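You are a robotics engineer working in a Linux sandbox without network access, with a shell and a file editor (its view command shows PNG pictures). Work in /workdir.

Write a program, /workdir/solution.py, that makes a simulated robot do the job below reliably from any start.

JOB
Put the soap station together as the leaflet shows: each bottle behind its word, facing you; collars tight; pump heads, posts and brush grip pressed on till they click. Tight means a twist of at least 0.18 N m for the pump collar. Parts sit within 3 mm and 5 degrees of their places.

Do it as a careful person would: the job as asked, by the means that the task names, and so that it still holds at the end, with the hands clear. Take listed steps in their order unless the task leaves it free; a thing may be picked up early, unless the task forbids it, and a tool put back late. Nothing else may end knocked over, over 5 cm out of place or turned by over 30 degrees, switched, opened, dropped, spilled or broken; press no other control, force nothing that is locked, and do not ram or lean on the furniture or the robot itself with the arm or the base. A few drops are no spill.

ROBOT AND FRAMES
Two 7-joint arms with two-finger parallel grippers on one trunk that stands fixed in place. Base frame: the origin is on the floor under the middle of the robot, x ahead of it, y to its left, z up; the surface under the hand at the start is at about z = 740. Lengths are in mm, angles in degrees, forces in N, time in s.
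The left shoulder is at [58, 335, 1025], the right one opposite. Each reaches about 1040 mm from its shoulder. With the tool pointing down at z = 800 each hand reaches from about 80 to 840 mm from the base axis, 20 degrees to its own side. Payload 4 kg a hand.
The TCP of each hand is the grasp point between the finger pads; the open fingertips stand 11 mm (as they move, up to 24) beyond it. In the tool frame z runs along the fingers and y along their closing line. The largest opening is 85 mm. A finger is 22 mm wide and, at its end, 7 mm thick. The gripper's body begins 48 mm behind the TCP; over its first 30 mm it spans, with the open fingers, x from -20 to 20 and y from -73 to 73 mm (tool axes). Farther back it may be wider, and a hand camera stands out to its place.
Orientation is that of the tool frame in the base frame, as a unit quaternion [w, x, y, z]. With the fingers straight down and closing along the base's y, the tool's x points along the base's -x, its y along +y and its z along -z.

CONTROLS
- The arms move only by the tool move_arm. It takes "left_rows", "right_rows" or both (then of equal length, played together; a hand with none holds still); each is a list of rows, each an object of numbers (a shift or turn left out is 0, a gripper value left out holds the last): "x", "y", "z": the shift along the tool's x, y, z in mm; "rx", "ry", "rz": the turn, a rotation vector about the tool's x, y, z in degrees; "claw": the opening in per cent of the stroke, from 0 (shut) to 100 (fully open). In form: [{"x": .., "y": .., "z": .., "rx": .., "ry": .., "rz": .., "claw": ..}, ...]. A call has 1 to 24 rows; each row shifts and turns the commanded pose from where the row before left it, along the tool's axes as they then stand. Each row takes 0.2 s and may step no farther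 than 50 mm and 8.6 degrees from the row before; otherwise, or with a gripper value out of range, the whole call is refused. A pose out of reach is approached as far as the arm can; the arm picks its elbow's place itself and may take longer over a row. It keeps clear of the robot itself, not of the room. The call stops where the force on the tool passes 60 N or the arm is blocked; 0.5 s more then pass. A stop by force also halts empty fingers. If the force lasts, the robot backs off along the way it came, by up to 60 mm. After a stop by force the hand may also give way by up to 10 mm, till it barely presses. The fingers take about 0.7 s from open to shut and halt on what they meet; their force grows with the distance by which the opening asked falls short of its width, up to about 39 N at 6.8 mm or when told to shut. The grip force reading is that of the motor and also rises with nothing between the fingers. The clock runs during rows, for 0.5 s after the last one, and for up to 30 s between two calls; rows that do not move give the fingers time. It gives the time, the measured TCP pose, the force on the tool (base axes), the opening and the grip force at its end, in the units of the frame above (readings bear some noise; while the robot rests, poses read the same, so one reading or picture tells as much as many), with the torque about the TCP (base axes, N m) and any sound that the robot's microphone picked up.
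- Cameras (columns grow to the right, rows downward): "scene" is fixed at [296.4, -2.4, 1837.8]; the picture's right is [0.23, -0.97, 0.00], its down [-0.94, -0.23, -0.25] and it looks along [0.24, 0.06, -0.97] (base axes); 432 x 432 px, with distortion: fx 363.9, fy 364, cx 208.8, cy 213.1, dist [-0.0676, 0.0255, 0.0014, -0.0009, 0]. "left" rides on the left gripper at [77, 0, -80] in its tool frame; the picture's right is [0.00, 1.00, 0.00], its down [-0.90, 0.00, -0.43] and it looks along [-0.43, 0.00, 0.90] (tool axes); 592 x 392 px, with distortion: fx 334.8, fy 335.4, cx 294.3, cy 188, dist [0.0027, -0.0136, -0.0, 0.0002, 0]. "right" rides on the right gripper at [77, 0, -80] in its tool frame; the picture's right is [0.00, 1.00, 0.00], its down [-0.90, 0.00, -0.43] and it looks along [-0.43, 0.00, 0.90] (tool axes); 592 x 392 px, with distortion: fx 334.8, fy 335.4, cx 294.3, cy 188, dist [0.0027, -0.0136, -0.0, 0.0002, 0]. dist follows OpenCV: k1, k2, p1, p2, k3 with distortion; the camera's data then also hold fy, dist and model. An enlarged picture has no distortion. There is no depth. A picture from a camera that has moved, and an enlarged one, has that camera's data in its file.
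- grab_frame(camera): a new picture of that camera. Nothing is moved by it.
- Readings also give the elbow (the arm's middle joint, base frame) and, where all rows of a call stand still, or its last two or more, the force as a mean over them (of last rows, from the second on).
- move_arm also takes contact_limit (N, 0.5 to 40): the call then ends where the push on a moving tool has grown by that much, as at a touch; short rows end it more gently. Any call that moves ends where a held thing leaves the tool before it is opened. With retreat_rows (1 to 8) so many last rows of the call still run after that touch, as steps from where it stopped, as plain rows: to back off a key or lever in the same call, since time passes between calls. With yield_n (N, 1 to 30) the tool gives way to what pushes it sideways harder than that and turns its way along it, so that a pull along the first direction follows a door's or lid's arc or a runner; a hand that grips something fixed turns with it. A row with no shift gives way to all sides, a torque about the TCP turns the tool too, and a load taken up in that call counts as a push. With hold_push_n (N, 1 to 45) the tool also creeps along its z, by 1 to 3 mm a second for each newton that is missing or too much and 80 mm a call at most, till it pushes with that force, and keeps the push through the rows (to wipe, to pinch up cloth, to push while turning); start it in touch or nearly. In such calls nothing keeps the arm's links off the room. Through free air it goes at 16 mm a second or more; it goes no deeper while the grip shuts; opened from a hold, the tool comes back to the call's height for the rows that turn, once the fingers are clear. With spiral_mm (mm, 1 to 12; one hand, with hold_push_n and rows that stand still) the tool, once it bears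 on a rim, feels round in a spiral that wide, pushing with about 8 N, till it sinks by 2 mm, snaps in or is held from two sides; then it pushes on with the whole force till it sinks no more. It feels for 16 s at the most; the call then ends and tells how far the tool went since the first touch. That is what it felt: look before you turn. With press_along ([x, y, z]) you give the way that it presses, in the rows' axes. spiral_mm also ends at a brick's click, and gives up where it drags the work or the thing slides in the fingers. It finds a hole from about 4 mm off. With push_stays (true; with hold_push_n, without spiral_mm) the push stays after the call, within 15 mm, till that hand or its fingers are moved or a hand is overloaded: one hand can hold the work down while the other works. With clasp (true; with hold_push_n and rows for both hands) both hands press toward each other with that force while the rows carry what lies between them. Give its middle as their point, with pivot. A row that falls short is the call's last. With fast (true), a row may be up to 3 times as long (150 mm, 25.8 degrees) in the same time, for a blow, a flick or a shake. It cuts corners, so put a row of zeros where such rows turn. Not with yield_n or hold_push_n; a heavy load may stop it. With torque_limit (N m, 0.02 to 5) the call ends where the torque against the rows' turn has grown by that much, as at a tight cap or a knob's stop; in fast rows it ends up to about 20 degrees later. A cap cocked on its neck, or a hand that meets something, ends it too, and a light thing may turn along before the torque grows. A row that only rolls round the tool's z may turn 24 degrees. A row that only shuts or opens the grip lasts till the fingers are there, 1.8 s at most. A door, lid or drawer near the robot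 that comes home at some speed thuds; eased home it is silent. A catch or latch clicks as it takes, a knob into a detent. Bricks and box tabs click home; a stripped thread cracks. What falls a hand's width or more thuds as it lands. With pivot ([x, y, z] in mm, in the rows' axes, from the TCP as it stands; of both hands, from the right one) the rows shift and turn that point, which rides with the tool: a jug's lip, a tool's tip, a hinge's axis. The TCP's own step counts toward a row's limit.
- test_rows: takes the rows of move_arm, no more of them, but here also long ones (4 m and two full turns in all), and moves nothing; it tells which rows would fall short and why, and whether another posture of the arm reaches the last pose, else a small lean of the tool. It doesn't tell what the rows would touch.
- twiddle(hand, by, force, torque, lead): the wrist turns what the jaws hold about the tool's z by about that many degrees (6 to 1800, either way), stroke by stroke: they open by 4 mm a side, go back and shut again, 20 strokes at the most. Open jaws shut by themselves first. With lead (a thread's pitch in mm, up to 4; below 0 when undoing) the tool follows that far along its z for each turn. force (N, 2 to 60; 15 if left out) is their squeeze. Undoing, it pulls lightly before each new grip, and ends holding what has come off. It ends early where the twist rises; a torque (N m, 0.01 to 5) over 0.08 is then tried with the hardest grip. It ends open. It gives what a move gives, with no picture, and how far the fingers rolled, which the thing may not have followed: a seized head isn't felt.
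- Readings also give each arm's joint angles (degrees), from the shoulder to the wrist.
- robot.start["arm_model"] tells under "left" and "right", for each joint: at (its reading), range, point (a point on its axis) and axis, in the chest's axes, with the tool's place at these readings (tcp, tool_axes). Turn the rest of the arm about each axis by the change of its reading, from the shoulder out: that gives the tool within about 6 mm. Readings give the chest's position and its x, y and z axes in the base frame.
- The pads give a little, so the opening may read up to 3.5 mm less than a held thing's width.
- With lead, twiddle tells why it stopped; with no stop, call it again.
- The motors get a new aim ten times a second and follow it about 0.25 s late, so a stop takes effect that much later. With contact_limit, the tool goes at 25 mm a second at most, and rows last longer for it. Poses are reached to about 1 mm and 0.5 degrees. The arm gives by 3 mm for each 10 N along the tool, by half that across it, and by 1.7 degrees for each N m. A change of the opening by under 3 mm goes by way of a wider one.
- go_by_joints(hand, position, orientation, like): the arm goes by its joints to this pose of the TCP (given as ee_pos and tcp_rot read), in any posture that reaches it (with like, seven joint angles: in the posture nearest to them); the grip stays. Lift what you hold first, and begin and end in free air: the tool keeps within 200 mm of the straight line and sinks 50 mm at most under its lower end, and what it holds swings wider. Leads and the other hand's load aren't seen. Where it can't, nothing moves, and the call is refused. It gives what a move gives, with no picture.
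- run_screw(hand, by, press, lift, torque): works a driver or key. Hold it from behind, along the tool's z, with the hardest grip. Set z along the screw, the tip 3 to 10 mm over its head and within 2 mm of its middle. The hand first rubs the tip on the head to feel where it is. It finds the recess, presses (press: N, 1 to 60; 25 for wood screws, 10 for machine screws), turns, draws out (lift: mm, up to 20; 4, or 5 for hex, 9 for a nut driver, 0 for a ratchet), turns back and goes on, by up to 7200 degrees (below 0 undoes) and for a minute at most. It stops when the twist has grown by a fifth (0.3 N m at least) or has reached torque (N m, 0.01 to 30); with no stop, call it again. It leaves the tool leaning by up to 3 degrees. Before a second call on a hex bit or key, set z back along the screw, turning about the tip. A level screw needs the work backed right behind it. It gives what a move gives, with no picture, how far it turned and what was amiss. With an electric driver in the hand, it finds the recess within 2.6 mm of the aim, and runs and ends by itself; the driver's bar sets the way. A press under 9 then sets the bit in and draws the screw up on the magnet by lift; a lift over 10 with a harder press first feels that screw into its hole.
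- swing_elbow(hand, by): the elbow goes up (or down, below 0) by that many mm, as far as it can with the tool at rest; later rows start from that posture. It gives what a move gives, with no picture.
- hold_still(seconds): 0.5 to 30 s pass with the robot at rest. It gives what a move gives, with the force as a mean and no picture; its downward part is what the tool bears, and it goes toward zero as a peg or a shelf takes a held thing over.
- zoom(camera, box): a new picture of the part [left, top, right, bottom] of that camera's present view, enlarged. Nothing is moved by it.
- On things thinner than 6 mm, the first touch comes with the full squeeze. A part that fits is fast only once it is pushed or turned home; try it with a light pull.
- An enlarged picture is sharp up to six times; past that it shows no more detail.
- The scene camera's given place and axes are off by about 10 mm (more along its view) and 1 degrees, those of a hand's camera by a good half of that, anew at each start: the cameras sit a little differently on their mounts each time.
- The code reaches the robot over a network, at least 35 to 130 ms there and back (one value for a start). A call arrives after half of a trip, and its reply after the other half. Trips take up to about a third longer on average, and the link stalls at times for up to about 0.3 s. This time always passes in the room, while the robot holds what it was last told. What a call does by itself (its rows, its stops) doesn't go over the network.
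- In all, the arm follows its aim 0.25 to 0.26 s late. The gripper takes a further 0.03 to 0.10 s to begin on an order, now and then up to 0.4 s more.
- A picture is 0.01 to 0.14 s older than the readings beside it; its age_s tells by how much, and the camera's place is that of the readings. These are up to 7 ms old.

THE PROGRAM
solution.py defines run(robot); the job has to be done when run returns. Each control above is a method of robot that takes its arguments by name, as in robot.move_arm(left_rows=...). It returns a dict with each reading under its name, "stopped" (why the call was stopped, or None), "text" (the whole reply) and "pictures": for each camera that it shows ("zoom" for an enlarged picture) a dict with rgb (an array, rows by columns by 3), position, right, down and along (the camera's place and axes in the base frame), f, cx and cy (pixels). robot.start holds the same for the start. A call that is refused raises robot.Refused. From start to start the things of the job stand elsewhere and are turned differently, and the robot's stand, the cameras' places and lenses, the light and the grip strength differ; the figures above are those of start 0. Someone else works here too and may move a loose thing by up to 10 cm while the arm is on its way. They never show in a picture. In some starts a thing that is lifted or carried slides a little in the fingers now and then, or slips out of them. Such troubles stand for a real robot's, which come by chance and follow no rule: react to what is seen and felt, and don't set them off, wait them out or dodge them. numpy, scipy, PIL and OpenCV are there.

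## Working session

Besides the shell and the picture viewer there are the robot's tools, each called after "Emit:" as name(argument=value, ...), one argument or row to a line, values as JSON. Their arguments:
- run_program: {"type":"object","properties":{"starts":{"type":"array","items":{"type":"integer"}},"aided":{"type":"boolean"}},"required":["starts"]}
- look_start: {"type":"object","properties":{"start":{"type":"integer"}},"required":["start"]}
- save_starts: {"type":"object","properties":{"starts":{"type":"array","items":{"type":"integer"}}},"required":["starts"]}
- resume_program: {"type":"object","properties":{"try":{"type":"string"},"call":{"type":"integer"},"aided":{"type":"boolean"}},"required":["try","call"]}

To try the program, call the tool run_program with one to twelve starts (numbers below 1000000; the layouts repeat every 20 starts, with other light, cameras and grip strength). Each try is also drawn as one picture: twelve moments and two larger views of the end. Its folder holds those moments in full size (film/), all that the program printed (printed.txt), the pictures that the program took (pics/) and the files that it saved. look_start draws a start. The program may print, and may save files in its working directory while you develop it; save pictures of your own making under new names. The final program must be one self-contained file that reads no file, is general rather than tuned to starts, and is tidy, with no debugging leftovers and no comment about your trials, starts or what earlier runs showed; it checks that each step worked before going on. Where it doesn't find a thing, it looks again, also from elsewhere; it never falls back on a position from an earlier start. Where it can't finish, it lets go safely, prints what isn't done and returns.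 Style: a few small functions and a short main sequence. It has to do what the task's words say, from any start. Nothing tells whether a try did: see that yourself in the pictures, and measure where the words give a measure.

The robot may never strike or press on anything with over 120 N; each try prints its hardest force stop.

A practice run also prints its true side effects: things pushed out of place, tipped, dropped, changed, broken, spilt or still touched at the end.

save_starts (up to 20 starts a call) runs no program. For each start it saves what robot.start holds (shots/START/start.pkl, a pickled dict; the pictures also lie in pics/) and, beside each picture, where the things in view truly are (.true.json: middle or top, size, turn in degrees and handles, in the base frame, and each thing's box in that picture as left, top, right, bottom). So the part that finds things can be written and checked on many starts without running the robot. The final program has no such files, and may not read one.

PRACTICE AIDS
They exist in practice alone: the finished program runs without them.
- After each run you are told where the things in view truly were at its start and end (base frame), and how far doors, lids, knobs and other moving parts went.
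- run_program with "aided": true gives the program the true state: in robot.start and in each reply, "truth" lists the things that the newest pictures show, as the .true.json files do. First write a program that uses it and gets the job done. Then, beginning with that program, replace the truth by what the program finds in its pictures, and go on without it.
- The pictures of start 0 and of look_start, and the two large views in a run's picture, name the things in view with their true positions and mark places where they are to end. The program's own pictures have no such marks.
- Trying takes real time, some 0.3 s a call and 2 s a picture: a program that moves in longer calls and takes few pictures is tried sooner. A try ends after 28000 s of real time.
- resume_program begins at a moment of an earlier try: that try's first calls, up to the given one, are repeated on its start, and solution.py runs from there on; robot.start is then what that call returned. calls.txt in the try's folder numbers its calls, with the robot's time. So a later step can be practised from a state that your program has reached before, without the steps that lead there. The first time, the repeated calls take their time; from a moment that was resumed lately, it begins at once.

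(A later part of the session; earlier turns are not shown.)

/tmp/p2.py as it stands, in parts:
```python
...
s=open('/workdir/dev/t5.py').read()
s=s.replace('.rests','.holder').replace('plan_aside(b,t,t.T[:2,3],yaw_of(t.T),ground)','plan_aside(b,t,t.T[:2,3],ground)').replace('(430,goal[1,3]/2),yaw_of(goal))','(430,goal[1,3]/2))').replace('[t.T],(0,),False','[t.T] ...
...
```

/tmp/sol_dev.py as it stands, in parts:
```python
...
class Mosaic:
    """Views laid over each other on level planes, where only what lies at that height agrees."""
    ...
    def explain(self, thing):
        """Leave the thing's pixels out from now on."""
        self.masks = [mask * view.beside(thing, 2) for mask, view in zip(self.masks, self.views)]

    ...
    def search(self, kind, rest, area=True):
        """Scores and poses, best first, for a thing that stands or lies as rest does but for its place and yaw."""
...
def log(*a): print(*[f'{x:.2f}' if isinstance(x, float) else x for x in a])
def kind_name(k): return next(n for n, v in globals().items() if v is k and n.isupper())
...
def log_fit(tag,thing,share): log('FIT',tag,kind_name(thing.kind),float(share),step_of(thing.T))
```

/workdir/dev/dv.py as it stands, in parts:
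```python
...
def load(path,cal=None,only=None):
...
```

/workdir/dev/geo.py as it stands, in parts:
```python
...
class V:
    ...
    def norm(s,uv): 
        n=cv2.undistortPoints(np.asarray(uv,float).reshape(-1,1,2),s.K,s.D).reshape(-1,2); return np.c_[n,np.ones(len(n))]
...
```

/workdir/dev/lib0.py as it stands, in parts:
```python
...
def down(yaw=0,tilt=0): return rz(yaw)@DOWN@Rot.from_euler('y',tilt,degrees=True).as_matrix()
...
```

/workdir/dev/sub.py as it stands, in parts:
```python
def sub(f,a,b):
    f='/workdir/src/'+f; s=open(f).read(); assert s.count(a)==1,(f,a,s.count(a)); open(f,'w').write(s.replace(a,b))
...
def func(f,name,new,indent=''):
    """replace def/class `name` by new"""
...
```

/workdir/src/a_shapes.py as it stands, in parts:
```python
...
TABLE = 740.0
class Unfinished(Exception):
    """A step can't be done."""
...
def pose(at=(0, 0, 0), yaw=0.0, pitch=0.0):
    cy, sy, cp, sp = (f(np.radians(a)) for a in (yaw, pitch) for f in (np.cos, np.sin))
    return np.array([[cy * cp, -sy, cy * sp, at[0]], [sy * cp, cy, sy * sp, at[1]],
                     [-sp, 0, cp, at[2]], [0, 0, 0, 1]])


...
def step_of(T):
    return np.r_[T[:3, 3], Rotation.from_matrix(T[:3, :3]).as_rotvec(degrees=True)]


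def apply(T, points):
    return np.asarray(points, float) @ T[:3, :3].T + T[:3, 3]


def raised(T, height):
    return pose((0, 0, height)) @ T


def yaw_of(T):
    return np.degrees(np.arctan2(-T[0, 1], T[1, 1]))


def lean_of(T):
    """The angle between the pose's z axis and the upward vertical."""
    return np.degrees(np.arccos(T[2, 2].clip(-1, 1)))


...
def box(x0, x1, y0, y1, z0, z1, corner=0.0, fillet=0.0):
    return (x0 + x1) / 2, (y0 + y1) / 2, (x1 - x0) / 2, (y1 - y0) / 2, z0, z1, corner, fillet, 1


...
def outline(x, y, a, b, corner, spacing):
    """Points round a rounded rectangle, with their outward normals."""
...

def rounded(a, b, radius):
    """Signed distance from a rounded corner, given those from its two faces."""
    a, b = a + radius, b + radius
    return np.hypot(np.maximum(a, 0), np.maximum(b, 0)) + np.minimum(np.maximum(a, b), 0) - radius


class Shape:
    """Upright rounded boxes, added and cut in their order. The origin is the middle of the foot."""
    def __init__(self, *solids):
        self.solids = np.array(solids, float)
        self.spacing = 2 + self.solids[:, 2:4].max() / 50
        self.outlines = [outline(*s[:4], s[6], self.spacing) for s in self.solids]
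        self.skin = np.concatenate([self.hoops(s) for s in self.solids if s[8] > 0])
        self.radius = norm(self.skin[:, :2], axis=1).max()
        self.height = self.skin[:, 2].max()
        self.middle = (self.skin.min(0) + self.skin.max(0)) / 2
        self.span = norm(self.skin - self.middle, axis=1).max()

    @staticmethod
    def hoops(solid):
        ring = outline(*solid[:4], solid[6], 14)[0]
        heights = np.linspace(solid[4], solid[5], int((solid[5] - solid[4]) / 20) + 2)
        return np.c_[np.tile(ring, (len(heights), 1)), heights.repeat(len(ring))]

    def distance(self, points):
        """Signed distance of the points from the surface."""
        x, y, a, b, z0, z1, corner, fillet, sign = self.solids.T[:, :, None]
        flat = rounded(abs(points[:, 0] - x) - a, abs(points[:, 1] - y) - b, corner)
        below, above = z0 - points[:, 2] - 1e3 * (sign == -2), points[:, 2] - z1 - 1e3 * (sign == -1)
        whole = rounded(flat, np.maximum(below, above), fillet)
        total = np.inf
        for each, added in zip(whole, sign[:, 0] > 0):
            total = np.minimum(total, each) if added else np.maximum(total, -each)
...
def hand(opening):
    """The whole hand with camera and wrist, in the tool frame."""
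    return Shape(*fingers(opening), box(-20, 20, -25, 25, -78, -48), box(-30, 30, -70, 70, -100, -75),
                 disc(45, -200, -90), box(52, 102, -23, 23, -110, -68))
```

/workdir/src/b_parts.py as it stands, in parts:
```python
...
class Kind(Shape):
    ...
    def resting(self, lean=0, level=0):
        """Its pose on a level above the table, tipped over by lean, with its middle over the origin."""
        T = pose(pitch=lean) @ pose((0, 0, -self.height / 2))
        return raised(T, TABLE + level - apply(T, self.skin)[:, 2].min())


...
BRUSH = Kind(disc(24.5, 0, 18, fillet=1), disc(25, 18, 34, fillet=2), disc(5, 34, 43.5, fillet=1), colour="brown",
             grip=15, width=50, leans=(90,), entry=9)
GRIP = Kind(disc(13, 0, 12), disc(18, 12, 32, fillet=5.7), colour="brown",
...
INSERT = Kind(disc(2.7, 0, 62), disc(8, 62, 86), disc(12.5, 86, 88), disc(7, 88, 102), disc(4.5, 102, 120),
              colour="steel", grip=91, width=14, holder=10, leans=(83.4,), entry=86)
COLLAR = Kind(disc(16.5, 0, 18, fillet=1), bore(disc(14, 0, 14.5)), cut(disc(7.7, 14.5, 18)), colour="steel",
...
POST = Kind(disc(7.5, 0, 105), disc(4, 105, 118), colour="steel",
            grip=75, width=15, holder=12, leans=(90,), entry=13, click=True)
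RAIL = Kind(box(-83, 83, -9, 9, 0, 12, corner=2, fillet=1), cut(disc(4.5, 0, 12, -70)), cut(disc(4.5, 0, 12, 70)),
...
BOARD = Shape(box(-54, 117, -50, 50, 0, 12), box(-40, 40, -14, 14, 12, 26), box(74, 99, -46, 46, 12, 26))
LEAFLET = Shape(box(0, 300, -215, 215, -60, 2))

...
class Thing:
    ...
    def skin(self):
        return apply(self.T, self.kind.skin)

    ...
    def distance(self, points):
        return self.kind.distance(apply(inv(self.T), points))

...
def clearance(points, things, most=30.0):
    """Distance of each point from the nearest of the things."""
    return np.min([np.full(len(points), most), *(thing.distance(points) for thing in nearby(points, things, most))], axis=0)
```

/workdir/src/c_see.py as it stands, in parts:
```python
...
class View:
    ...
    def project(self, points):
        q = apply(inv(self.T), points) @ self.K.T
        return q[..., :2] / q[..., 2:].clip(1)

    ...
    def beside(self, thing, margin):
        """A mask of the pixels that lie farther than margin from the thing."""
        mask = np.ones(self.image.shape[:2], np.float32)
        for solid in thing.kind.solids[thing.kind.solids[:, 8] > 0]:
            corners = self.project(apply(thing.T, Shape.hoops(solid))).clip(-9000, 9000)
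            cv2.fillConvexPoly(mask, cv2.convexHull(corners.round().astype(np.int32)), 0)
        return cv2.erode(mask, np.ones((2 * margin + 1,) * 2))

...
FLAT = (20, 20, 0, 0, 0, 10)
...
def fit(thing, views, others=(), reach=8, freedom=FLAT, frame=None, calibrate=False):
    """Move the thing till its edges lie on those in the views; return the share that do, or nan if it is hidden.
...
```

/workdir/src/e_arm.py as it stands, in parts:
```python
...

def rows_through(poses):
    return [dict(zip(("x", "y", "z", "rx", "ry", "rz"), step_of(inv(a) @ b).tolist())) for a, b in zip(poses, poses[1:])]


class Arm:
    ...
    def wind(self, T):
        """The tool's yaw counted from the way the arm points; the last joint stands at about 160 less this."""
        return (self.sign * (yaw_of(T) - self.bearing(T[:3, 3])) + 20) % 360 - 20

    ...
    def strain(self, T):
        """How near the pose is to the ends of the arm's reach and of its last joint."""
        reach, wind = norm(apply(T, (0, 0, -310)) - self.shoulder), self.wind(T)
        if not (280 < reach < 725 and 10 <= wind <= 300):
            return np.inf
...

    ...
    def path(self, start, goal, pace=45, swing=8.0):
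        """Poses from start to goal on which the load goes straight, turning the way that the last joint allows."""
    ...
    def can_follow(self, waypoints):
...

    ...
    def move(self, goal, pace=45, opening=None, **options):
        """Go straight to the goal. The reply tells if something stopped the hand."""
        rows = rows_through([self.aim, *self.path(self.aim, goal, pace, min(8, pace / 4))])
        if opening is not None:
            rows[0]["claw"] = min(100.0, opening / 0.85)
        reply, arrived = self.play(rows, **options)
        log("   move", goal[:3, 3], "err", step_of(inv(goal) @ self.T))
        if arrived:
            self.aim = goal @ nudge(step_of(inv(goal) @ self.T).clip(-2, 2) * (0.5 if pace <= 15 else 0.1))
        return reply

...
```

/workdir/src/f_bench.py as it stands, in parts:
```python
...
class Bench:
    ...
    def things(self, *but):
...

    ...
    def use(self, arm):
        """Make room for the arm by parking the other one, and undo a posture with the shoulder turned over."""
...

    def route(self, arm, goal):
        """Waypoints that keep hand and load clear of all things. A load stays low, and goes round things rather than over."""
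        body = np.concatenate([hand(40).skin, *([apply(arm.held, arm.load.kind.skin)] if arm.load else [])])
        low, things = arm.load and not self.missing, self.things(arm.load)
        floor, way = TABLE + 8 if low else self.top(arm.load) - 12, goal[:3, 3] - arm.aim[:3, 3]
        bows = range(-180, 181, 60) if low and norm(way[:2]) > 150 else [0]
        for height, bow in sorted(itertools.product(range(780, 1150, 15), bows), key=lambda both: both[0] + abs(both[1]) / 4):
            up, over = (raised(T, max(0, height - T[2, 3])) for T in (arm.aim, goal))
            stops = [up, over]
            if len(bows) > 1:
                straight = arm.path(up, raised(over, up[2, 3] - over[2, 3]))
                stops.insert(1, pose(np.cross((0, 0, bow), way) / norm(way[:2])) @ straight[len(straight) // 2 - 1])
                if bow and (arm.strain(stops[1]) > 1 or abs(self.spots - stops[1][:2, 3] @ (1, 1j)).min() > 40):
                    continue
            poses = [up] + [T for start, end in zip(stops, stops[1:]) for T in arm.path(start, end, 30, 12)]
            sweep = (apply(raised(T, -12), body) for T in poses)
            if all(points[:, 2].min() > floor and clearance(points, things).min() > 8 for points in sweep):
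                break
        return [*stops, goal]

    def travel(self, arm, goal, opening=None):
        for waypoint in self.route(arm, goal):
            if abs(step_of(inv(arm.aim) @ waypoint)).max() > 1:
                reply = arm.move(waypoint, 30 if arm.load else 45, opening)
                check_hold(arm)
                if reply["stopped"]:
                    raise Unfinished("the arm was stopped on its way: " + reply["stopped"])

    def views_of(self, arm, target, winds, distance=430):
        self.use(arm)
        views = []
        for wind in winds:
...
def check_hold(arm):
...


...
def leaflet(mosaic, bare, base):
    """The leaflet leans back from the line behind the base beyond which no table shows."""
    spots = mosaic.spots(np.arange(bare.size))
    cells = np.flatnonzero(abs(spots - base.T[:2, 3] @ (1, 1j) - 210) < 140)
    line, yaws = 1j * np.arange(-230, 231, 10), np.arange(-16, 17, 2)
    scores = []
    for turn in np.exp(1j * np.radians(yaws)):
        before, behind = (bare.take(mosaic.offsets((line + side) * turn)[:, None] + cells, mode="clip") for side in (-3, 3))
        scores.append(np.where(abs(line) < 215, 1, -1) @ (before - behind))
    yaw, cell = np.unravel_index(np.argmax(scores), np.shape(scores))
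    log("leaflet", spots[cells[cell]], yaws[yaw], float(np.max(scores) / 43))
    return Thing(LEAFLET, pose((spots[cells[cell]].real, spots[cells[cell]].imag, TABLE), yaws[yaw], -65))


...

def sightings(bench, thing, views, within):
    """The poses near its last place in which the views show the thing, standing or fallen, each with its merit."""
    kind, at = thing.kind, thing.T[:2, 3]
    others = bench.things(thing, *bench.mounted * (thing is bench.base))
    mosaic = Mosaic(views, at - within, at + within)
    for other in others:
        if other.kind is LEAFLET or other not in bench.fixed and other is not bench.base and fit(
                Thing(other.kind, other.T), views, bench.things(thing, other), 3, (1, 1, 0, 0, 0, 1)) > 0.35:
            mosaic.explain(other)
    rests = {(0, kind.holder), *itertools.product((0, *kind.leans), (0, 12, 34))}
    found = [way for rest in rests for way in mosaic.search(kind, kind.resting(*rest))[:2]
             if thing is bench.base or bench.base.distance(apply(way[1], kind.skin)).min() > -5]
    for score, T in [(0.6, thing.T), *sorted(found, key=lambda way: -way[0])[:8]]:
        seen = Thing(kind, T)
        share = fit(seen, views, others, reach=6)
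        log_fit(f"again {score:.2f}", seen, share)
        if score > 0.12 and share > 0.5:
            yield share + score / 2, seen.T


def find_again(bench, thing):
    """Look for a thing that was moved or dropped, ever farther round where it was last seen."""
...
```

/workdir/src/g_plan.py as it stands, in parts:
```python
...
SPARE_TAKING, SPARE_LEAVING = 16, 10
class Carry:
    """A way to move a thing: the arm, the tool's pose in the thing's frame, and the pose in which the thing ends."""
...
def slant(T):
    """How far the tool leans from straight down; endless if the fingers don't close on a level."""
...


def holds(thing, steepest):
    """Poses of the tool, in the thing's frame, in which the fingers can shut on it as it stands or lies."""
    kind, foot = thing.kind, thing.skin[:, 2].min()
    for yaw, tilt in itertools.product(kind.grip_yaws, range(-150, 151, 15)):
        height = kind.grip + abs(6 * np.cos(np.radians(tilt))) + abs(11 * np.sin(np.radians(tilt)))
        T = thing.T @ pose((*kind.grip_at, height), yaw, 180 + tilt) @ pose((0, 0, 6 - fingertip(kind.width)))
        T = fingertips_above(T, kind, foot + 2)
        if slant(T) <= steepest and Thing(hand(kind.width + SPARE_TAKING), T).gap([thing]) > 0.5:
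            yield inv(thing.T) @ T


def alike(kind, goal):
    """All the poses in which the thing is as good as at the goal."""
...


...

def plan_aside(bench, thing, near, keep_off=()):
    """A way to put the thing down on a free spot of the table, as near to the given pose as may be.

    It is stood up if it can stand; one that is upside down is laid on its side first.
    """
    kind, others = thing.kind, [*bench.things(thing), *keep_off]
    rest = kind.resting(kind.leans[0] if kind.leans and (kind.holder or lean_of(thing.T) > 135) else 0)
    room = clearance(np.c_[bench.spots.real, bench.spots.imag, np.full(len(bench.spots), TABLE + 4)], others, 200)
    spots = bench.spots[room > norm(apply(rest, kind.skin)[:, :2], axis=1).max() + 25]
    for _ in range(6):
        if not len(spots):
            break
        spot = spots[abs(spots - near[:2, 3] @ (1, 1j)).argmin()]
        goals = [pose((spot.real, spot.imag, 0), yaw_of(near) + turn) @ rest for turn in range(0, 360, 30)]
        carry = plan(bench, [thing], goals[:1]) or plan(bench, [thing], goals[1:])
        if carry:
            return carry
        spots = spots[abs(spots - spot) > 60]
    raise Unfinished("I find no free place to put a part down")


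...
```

View /tmp/m.png

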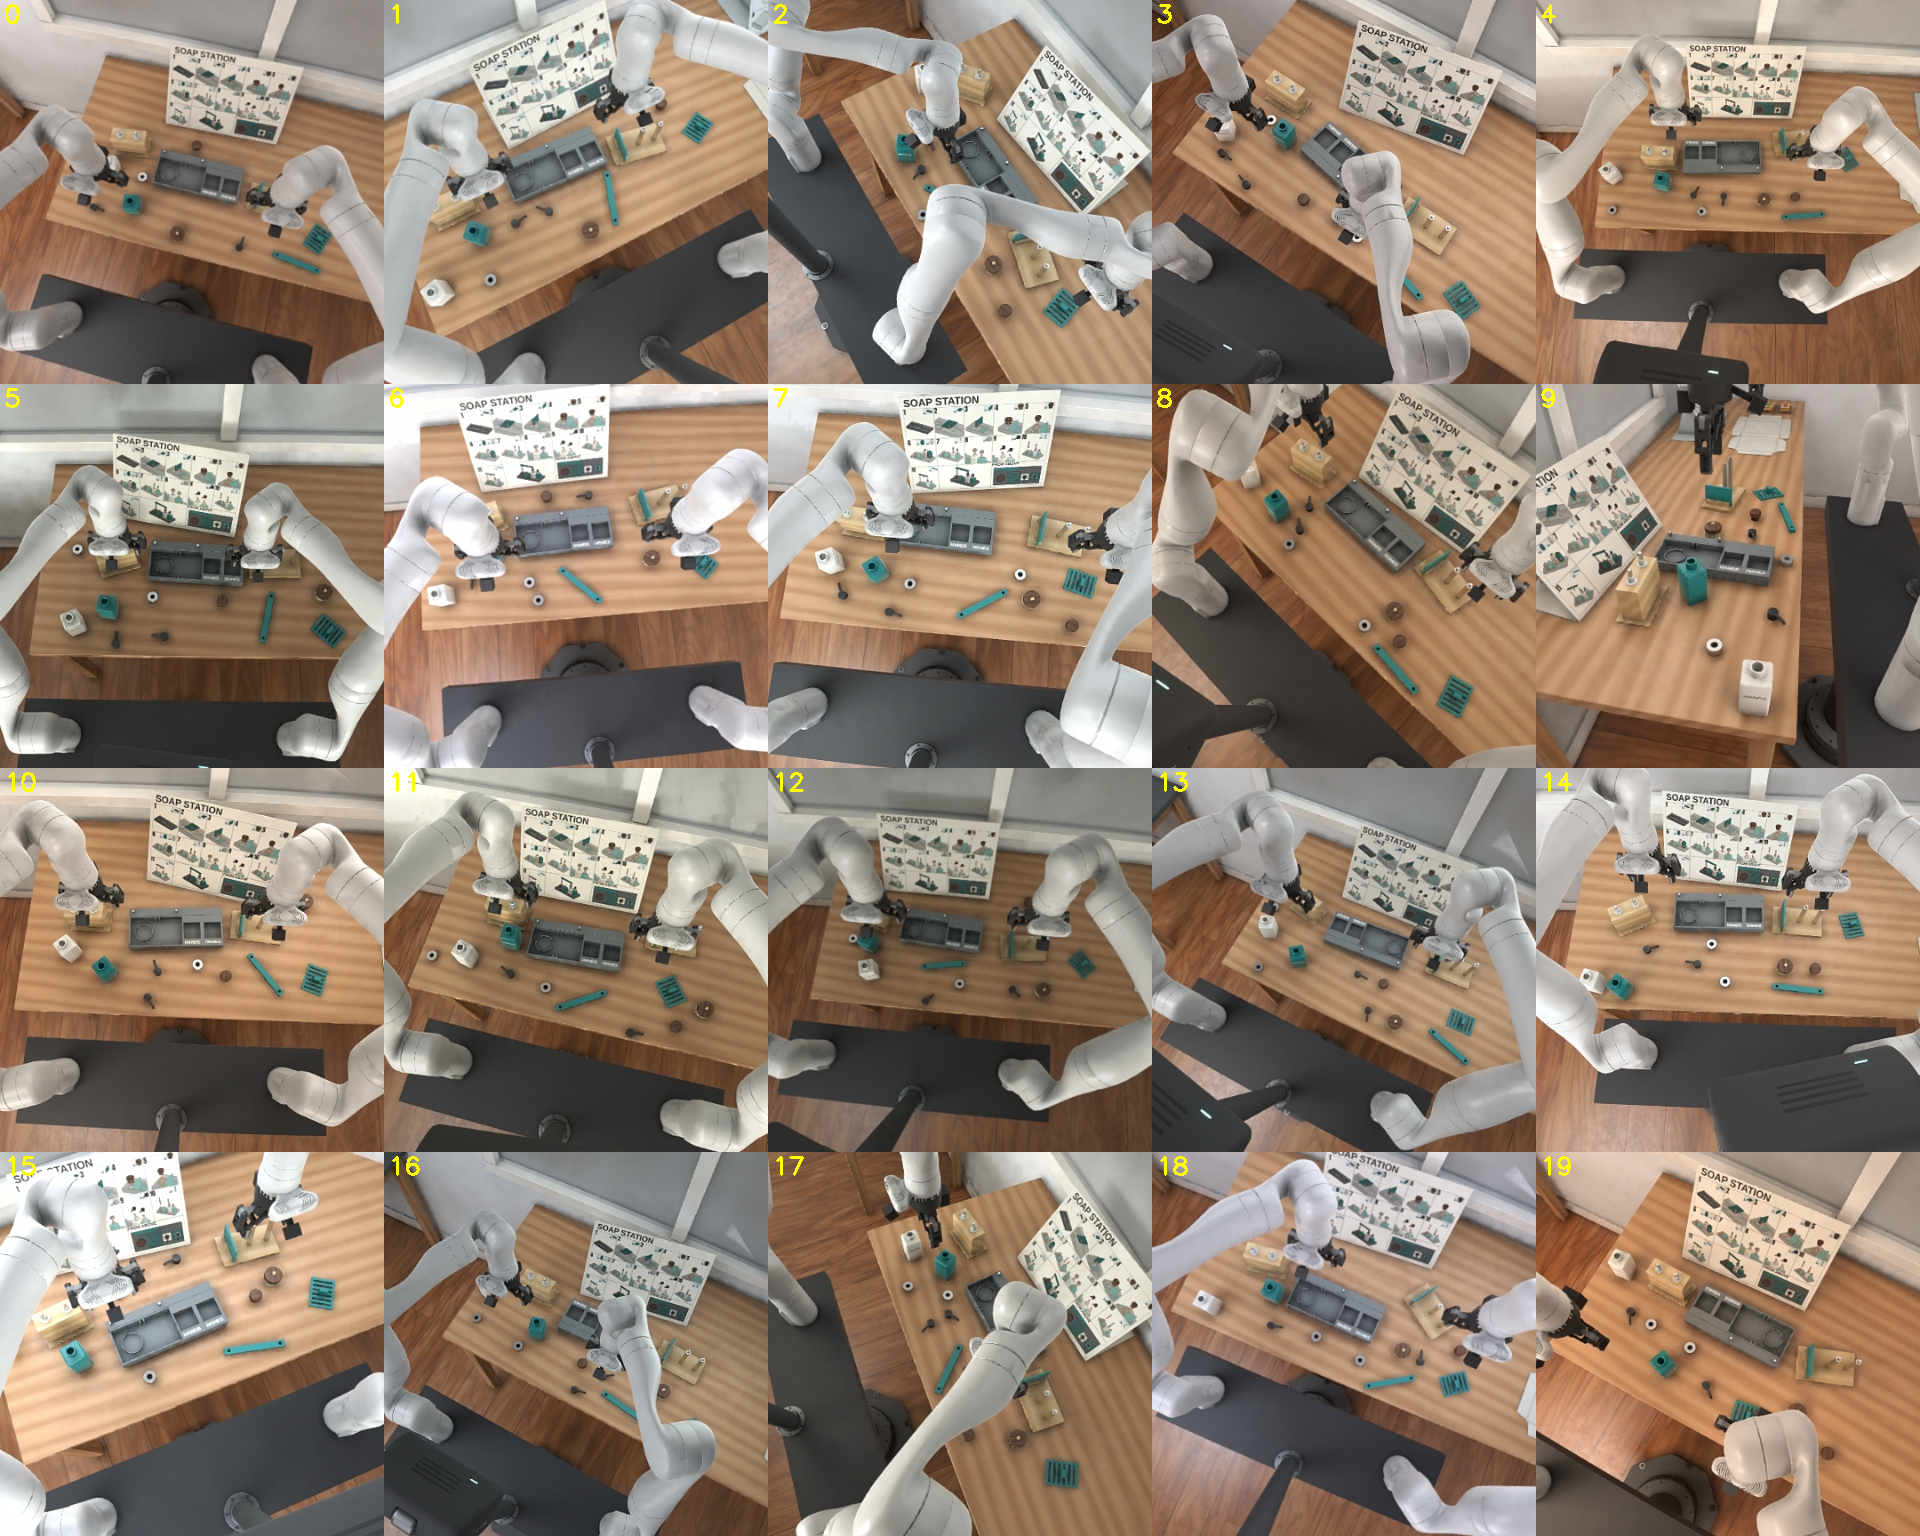

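```bash
cd /workdir && cp -r src /tmp/src_021 && python - <<'E'
import sys; sys.path.insert(0,'dev')
from sub import *
# --- shapes: rings
sub('a_shapes.py','''        self.skin = np.concatenate([self.hoops(s) for s in self.solids if s[8] > 0])
''','''        self.hoops = [hoops(solid) for solid in self.solids if solid[8] > 0]
        self.skin = np.concatenate([stack.reshape(-1, 3) for stack in self.hoops])
''')
sub('a_shapes.py','''    @staticmethod
    def hoops(solid):
        ring = outline(*solid[:4], solid[6], 14)[0]
        heights = np.linspace(solid[4], solid[5], int((solid[5] - solid[4]) / 20) + 2)
        return np.c_[np.tile(ring, (len(heights), 1)), heights.repeat(len(ring))]

''','')
sub('a_shapes.py','''def rounded(a, b, radius):''','''def hoops(solid):
    """Rings of points round the solid, from its foot to its top."""
    ring = outline(*solid[:4], solid[6], 14)[0]
    heights = np.linspace(solid[4], solid[5], int((solid[5] - solid[4]) / 20) + 2)
    return np.array([np.c_[ring, np.full(len(ring), z)] for z in heights])


def rounded(a, b, radius):''')
sub('c_see.py','''        for solid in thing.kind.solids[thing.kind.solids[:, 8] > 0]:
            corners = self.project(apply(thing.T, Shape.hoops(solid))).clip(-9000, 9000)
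''','''        for stack in thing.kind.hoops:
            corners = self.project(apply(thing.T, stack.reshape(-1, 3))).clip(-9000, 9000)
''')
sub('b_parts.py','LEAFLET = Shape(box(0, 300, -215, 215, -60, 2))','LEAFLET = Shape(box(-2, 60, -215, 215, 0, 300))')
sub('f_bench.py','yaws[yaw], -65))','yaws[yaw], 25))')
sub('b_parts.py','grip=15, width=50, leans=(90,)','grip=15, width=50, leans=(90, 153)')
sub('b_parts.py','leans=(83.4,)','leans=(83.4, 68, 105)')
sub('b_parts.py','holder=12, leans=(90,), entry=13','holder=12, leans=(90, 72, 108), entry=13')
open('src/b_parts.py','a').write('''

class Terrain:
    """A map of how high a point has to be to pass safely over the things, and over the floor between them."""

    def __init__(self, things, floor):
        heights = np.full((600, 600), floor + 18, np.float32)
        rings = [ring for thing in things for stack in thing.kind.hoops for ring in apply(thing.T, stack)]
        for ring in sorted(rings, key=lambda ring: ring[:, 2].max()):
            cv2.fillConvexPoly(heights, cv2.convexHull(self.cells(ring)), max(floor + 18, ring[:, 2].max() + 24))
        self.heights = cv2.dilate(heights, cv2.getStructuringElement(cv2.MORPH_ELLIPSE, (7, 7))).T

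    @staticmethod
    def cells(points):
        return np.int32(points[:, :2] / 4 + 300.5)

    def skim(self, poses, body, slope):
        """The poses at the lowest heights at which the body passes, and a cost that grows with length and height."""
        bodies = [apply(T, body) for T in poses]
        lifts = np.array([(self.heights[tuple(self.cells(points).T)] - points[:, 2]).max() for points in bodies])
        lifts[[0, -1]] = lifts[[0, -1]].clip(0)
        places = np.array(poses)[:, :3, 3]
        along = np.r_[0, np.cumsum(norm(np.diff(places[:, :2], axis=0), axis=1))]
        lifts = (places[:, 2] + lifts - slope * (abs(along[:, None] - along) - 20).clip(0)).max(1) - places[:, 2]
        falls = lifts + [points[:, 2].min() - TABLE for points in bodies]
        return (falls[1:] + 30) @ np.diff(along), [raised(T, lift) for T, lift in zip(poses, lifts)]
''')
# --- arm
sub('e_arm.py','''        """Go straight to the goal. The reply tells if something stopped the hand."""
        rows = rows_through([self.aim, *self.path(self.aim, goal, pace, min(8, pace / 4))])
        if opening''','''        """Go straight to the goal. The reply tells if something stopped the hand."""
        return self.follow(self.path(self.aim, goal, pace, min(8, pace / 4)), opening, 0.5 if pace <= 15 else 0.1, **options)

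    def follow(self, poses, opening=None, trust=0.1, **options):
        """Go through the poses. trust is the share of the miss at the end that is taken to last."""
        rows, goal = rows_through([self.aim, *poses]), poses[-1]
        if opening''')
sub('e_arm.py','.clip(-2, 2) * (0.5 if pace <= 15 else 0.1))','.clip(-2, 2) * trust)')
sub('e_arm.py','''def rows_through(poses):''','''def bent(poses, bend):
    """The poses of a straight way on a curve whose middle lies off that way by bend."""
    places = np.array(poses)[:, :2, 3]
    shares = norm(places - places[0], axis=1) / max(norm(places[-1] - places[0]), 1)
    return [pose((*4 * share * (1 - share) * np.array(bend), 0)) @ T for share, T in zip(shares, poses)]


def rows_through(poses):''')
# --- bench
func('f_bench.py','route','''
    def route(self, arm, goal):
        """Poses from above the hand to above the goal. A load stays low, and goes round things rather than over."""
        body = np.concatenate([hand(40).skin, *([apply(arm.held, arm.load.kind.skin)] if arm.load else [])])
        if self.missing or not arm.load:
            terrain = Terrain(self.things(arm.load), self.top(arm.load) - 18)
            return terrain.skim([arm.aim, *arm.path(arm.aim, goal)], body, 0.2)[1]
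        terrain, length, routes = Terrain(self.things(arm.load), TABLE), norm((goal - arm.aim)[:2, 3]), []
        for bend in itertools.product(range(-160, 161, 40), repeat=2) if length > 80 else [(0, 0)]:
            poses = bent([arm.aim, *arm.path(arm.aim, goal, 20 / (1 + 4 * norm(bend) / max(length, 1)))], bend)
            cost, poses = terrain.skim(poses, body, 1.8)
            if not any(bend) or all(arm.strain(T) < 1 and self.within(T) for T in poses[len(poses) // 4:-len(poses) // 4]):
                routes.append((cost, poses))
        return min(routes, key=lambda route: route[0])[1]

    def within(self, T):
        """Tell if the pose lies over the part of the table on which the things stand."""
        return self.spots.real.min() < T[0, 3] < self.spots.real.max() and self.spots.imag.min() < T[1, 3] < self.spots.imag.max()
''','    ')
func('f_bench.py','travel','''
    def travel(self, arm, goal, opening=None):
        """Go up, across and down to the goal."""
        up, *across = self.route(arm, goal)
        for leg in ([up], across, [goal]):
            if abs(step_of(inv(arm.aim) @ leg[-1])).max() > 1:
                reply = arm.follow(leg, opening) if leg is across else arm.move(leg[0], 30 if arm.load else 45, opening)
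                check_hold(arm)
                if reply["stopped"]:
                    raise Unfinished("the arm was stopped on its way: " + reply["stopped"])
''','    ')
func('f_bench.py','sightings','''
def sightings(bench, thing, views, within):
    """The poses near its last place in which the views show the thing, standing or fallen, each with its merit."""
    kind, at = thing.kind, thing.T[:2, 3]
    others = bench.things(thing, *bench.mounted * (thing is bench.base))
    mosaic = Mosaic(views, at - within, at + within)
    for other in others:
        if other.kind is LEAFLET or other not in bench.fixed and other is not bench.base and fit(
                Thing(other.kind, other.T), views, bench.things(thing, other), 3, (1, 1, 0, 0, 0, 1)) > 0.35:
            mosaic.explain(other)
    rests = {(0, kind.holder), *itertools.product((0, *kind.leans), (0, 12, 34))}
    found = [way for rest in rests for way in mosaic.search(kind, kind.resting(*rest))[:2]
             if thing is bench.base or bench.base.distance(apply(way[1], kind.skin)).min() > -5]
    for score, T in [(0.6, thing.T), *sorted(found, key=lambda way: -way[0])[:8]]:
        level, propped = Thing(kind, T), Thing(kind, T)
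        for seen, freedom, doubt in ((level, FLAT, 0), (propped, (20, 20, 10, 0, 10 * (not level.upright), 10), 0.12)):
            share = fit(seen, views, others, 8, freedom, pose(T[:3, 3], yaw_of(T)))
            log_fit(f"again {score:.2f} {doubt}", seen, share)
            if share > 0.5 and share + score / 2 - doubt > 0.68:
                yield share + score / 2 - doubt, seen.T
''')
# --- plan
sub('g_plan.py','range(-150, 151, 15)):','range(-180, 180, 15)):')
sub('g_plan.py','''        height = kind.grip + abs(6 * np.cos(np.radians(tilt))) + abs(11 * np.sin(np.radians(tilt)))
''','''        along, across = np.cos(np.radians(tilt)), np.sin(np.radians(tilt))
        height = kind.grip + max(6 * along, -20 * along) + 11 * abs(across)
''')
func('g_plan.py','plan','''
def ways_to_carry(bench, things, goals, steepest=52, lifted=True):
    """The ways to take one of the things to one of the goals, best first, each with the tool's poses above both ends."""
    ways, known = [], {}

    def cramp(T, thing, spare):
        key = thing, spare, tuple(T.round(2).flat)
        if key not in known:
            open_hand = Thing(hand(thing.kind.width + spare), T)
            gap = open_hand.gap(bench.things(thing)) if open_hand.skin[:, 2].min() > TABLE + 1 else 0
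            known[key] = (4 / gap) ** 2 if gap > 1.5 else np.inf
        return known[key]

    for thing in things:
        top = bench.top(thing)
        for arm, hold, goal in itertools.product(bench.arms, holds(thing, steepest), goals):
            ends = [thing.T @ hold, goal @ hold]
            if slant(ends[1]) > steepest:
                continue
            high = [raised(T, top + (max(hold[2, 3], 24) if lifted else 24) - T[2, 3]) for T in ends]
            cost = sum(arm.strain(T) for T in ends + high) / 2
            if cost < np.inf:
                cost += sum((slant(T) / 30) ** 2 for T in ends) / 2
                cost += abs(arm.wind(ends[0]) - arm.wind(ends[1])) / 600 + 0.1 * (arm is not bench.active)
                cost += cramp(ends[0], thing, SPARE_TAKING) + cramp(ends[1], thing, SPARE_LEAVING)
                ways.append((cost, Carry(arm, thing, hold, goal), high))
    return sorted((way for way in ways if way[0] < np.inf), key=lambda way: way[0])


def plan(bench, things, goals, steepest=52, lifted=True):
    """The best way to carry that an arm can really follow, or None if there is none."""
    ways = ways_to_carry(bench, things, goals, steepest, lifted)
    for arm in dict.fromkeys(carry.arm for _, carry, _ in ways):
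        bench.use(arm)
        for cost, carry, high in [way for way in ways if way[1].arm is arm][:8]:
            start, end = carry.thing.T @ carry.hold, carry.goal @ carry.hold
            route = bench.route(arm, start)
            if arm.can_follow([route[0], route[-1], start, *([*high, end] if lifted else [end, high[1]])]):
                log("PLAN", kind_name(carry.thing.kind), arm.side, cost, "tilts", slant(start), slant(end), "winds", arm.wind(start), arm.wind(end), "to", end[:3, 3], lean_of(carry.goal))
                return carry
    return None
''')
func('g_plan.py','plan_aside','''
def free_places(bench, thing, rest, near, keep_off):
    """For a few free spots of the table, the nearest first: the poses in which the thing may rest there."""
    points = np.c_[bench.spots.real, bench.spots.imag, np.full(len(bench.spots), TABLE + 4)]
    room = clearance(points, [*bench.things(thing), *keep_off], 200)
    spots = bench.spots[room > norm(apply(rest, thing.kind.skin)[:, :2], axis=1).max() + 25]
    for _ in range(6):
        if len(spots):
            spot = spots[abs(spots - near[:2, 3] @ (1, 1j)).argmin()]
            yield [pose((spot.real, spot.imag, 0), yaw_of(near) + turn) @ rest for turn in range(0, 360, 30)]
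            spots = spots[abs(spots - spot) > 60]


def plan_aside(bench, thing, near, keep_off=(), seat=None):
    """A way to put the thing down on the table near a pose, such that it can be taken on to its seat from there.

    One that has fallen is stood up if it can be; else it is laid where that can be done, in two steps if upside down.
    """
    kind = thing.kind
    leans = [0] * (not kind.holder) + [lean for lean in kind.leans if lean == kind.leans[0] or lean > 135]
    for step, lean in enumerate(leans):
        for goals in free_places(bench, thing, kind.resting(lean), near, keep_off):
            onward = alike(kind, pose((*apply(goals[0], kind.middle)[:2], 0)) @ kind.resting(leans[step - 1])) if step else seat
            for _, carry, _ in ways_to_carry(bench, [thing], goals):
                pass
    raise Unfinished("I find no free place to put a part down")
''')
E
```

```text
(no output)
```

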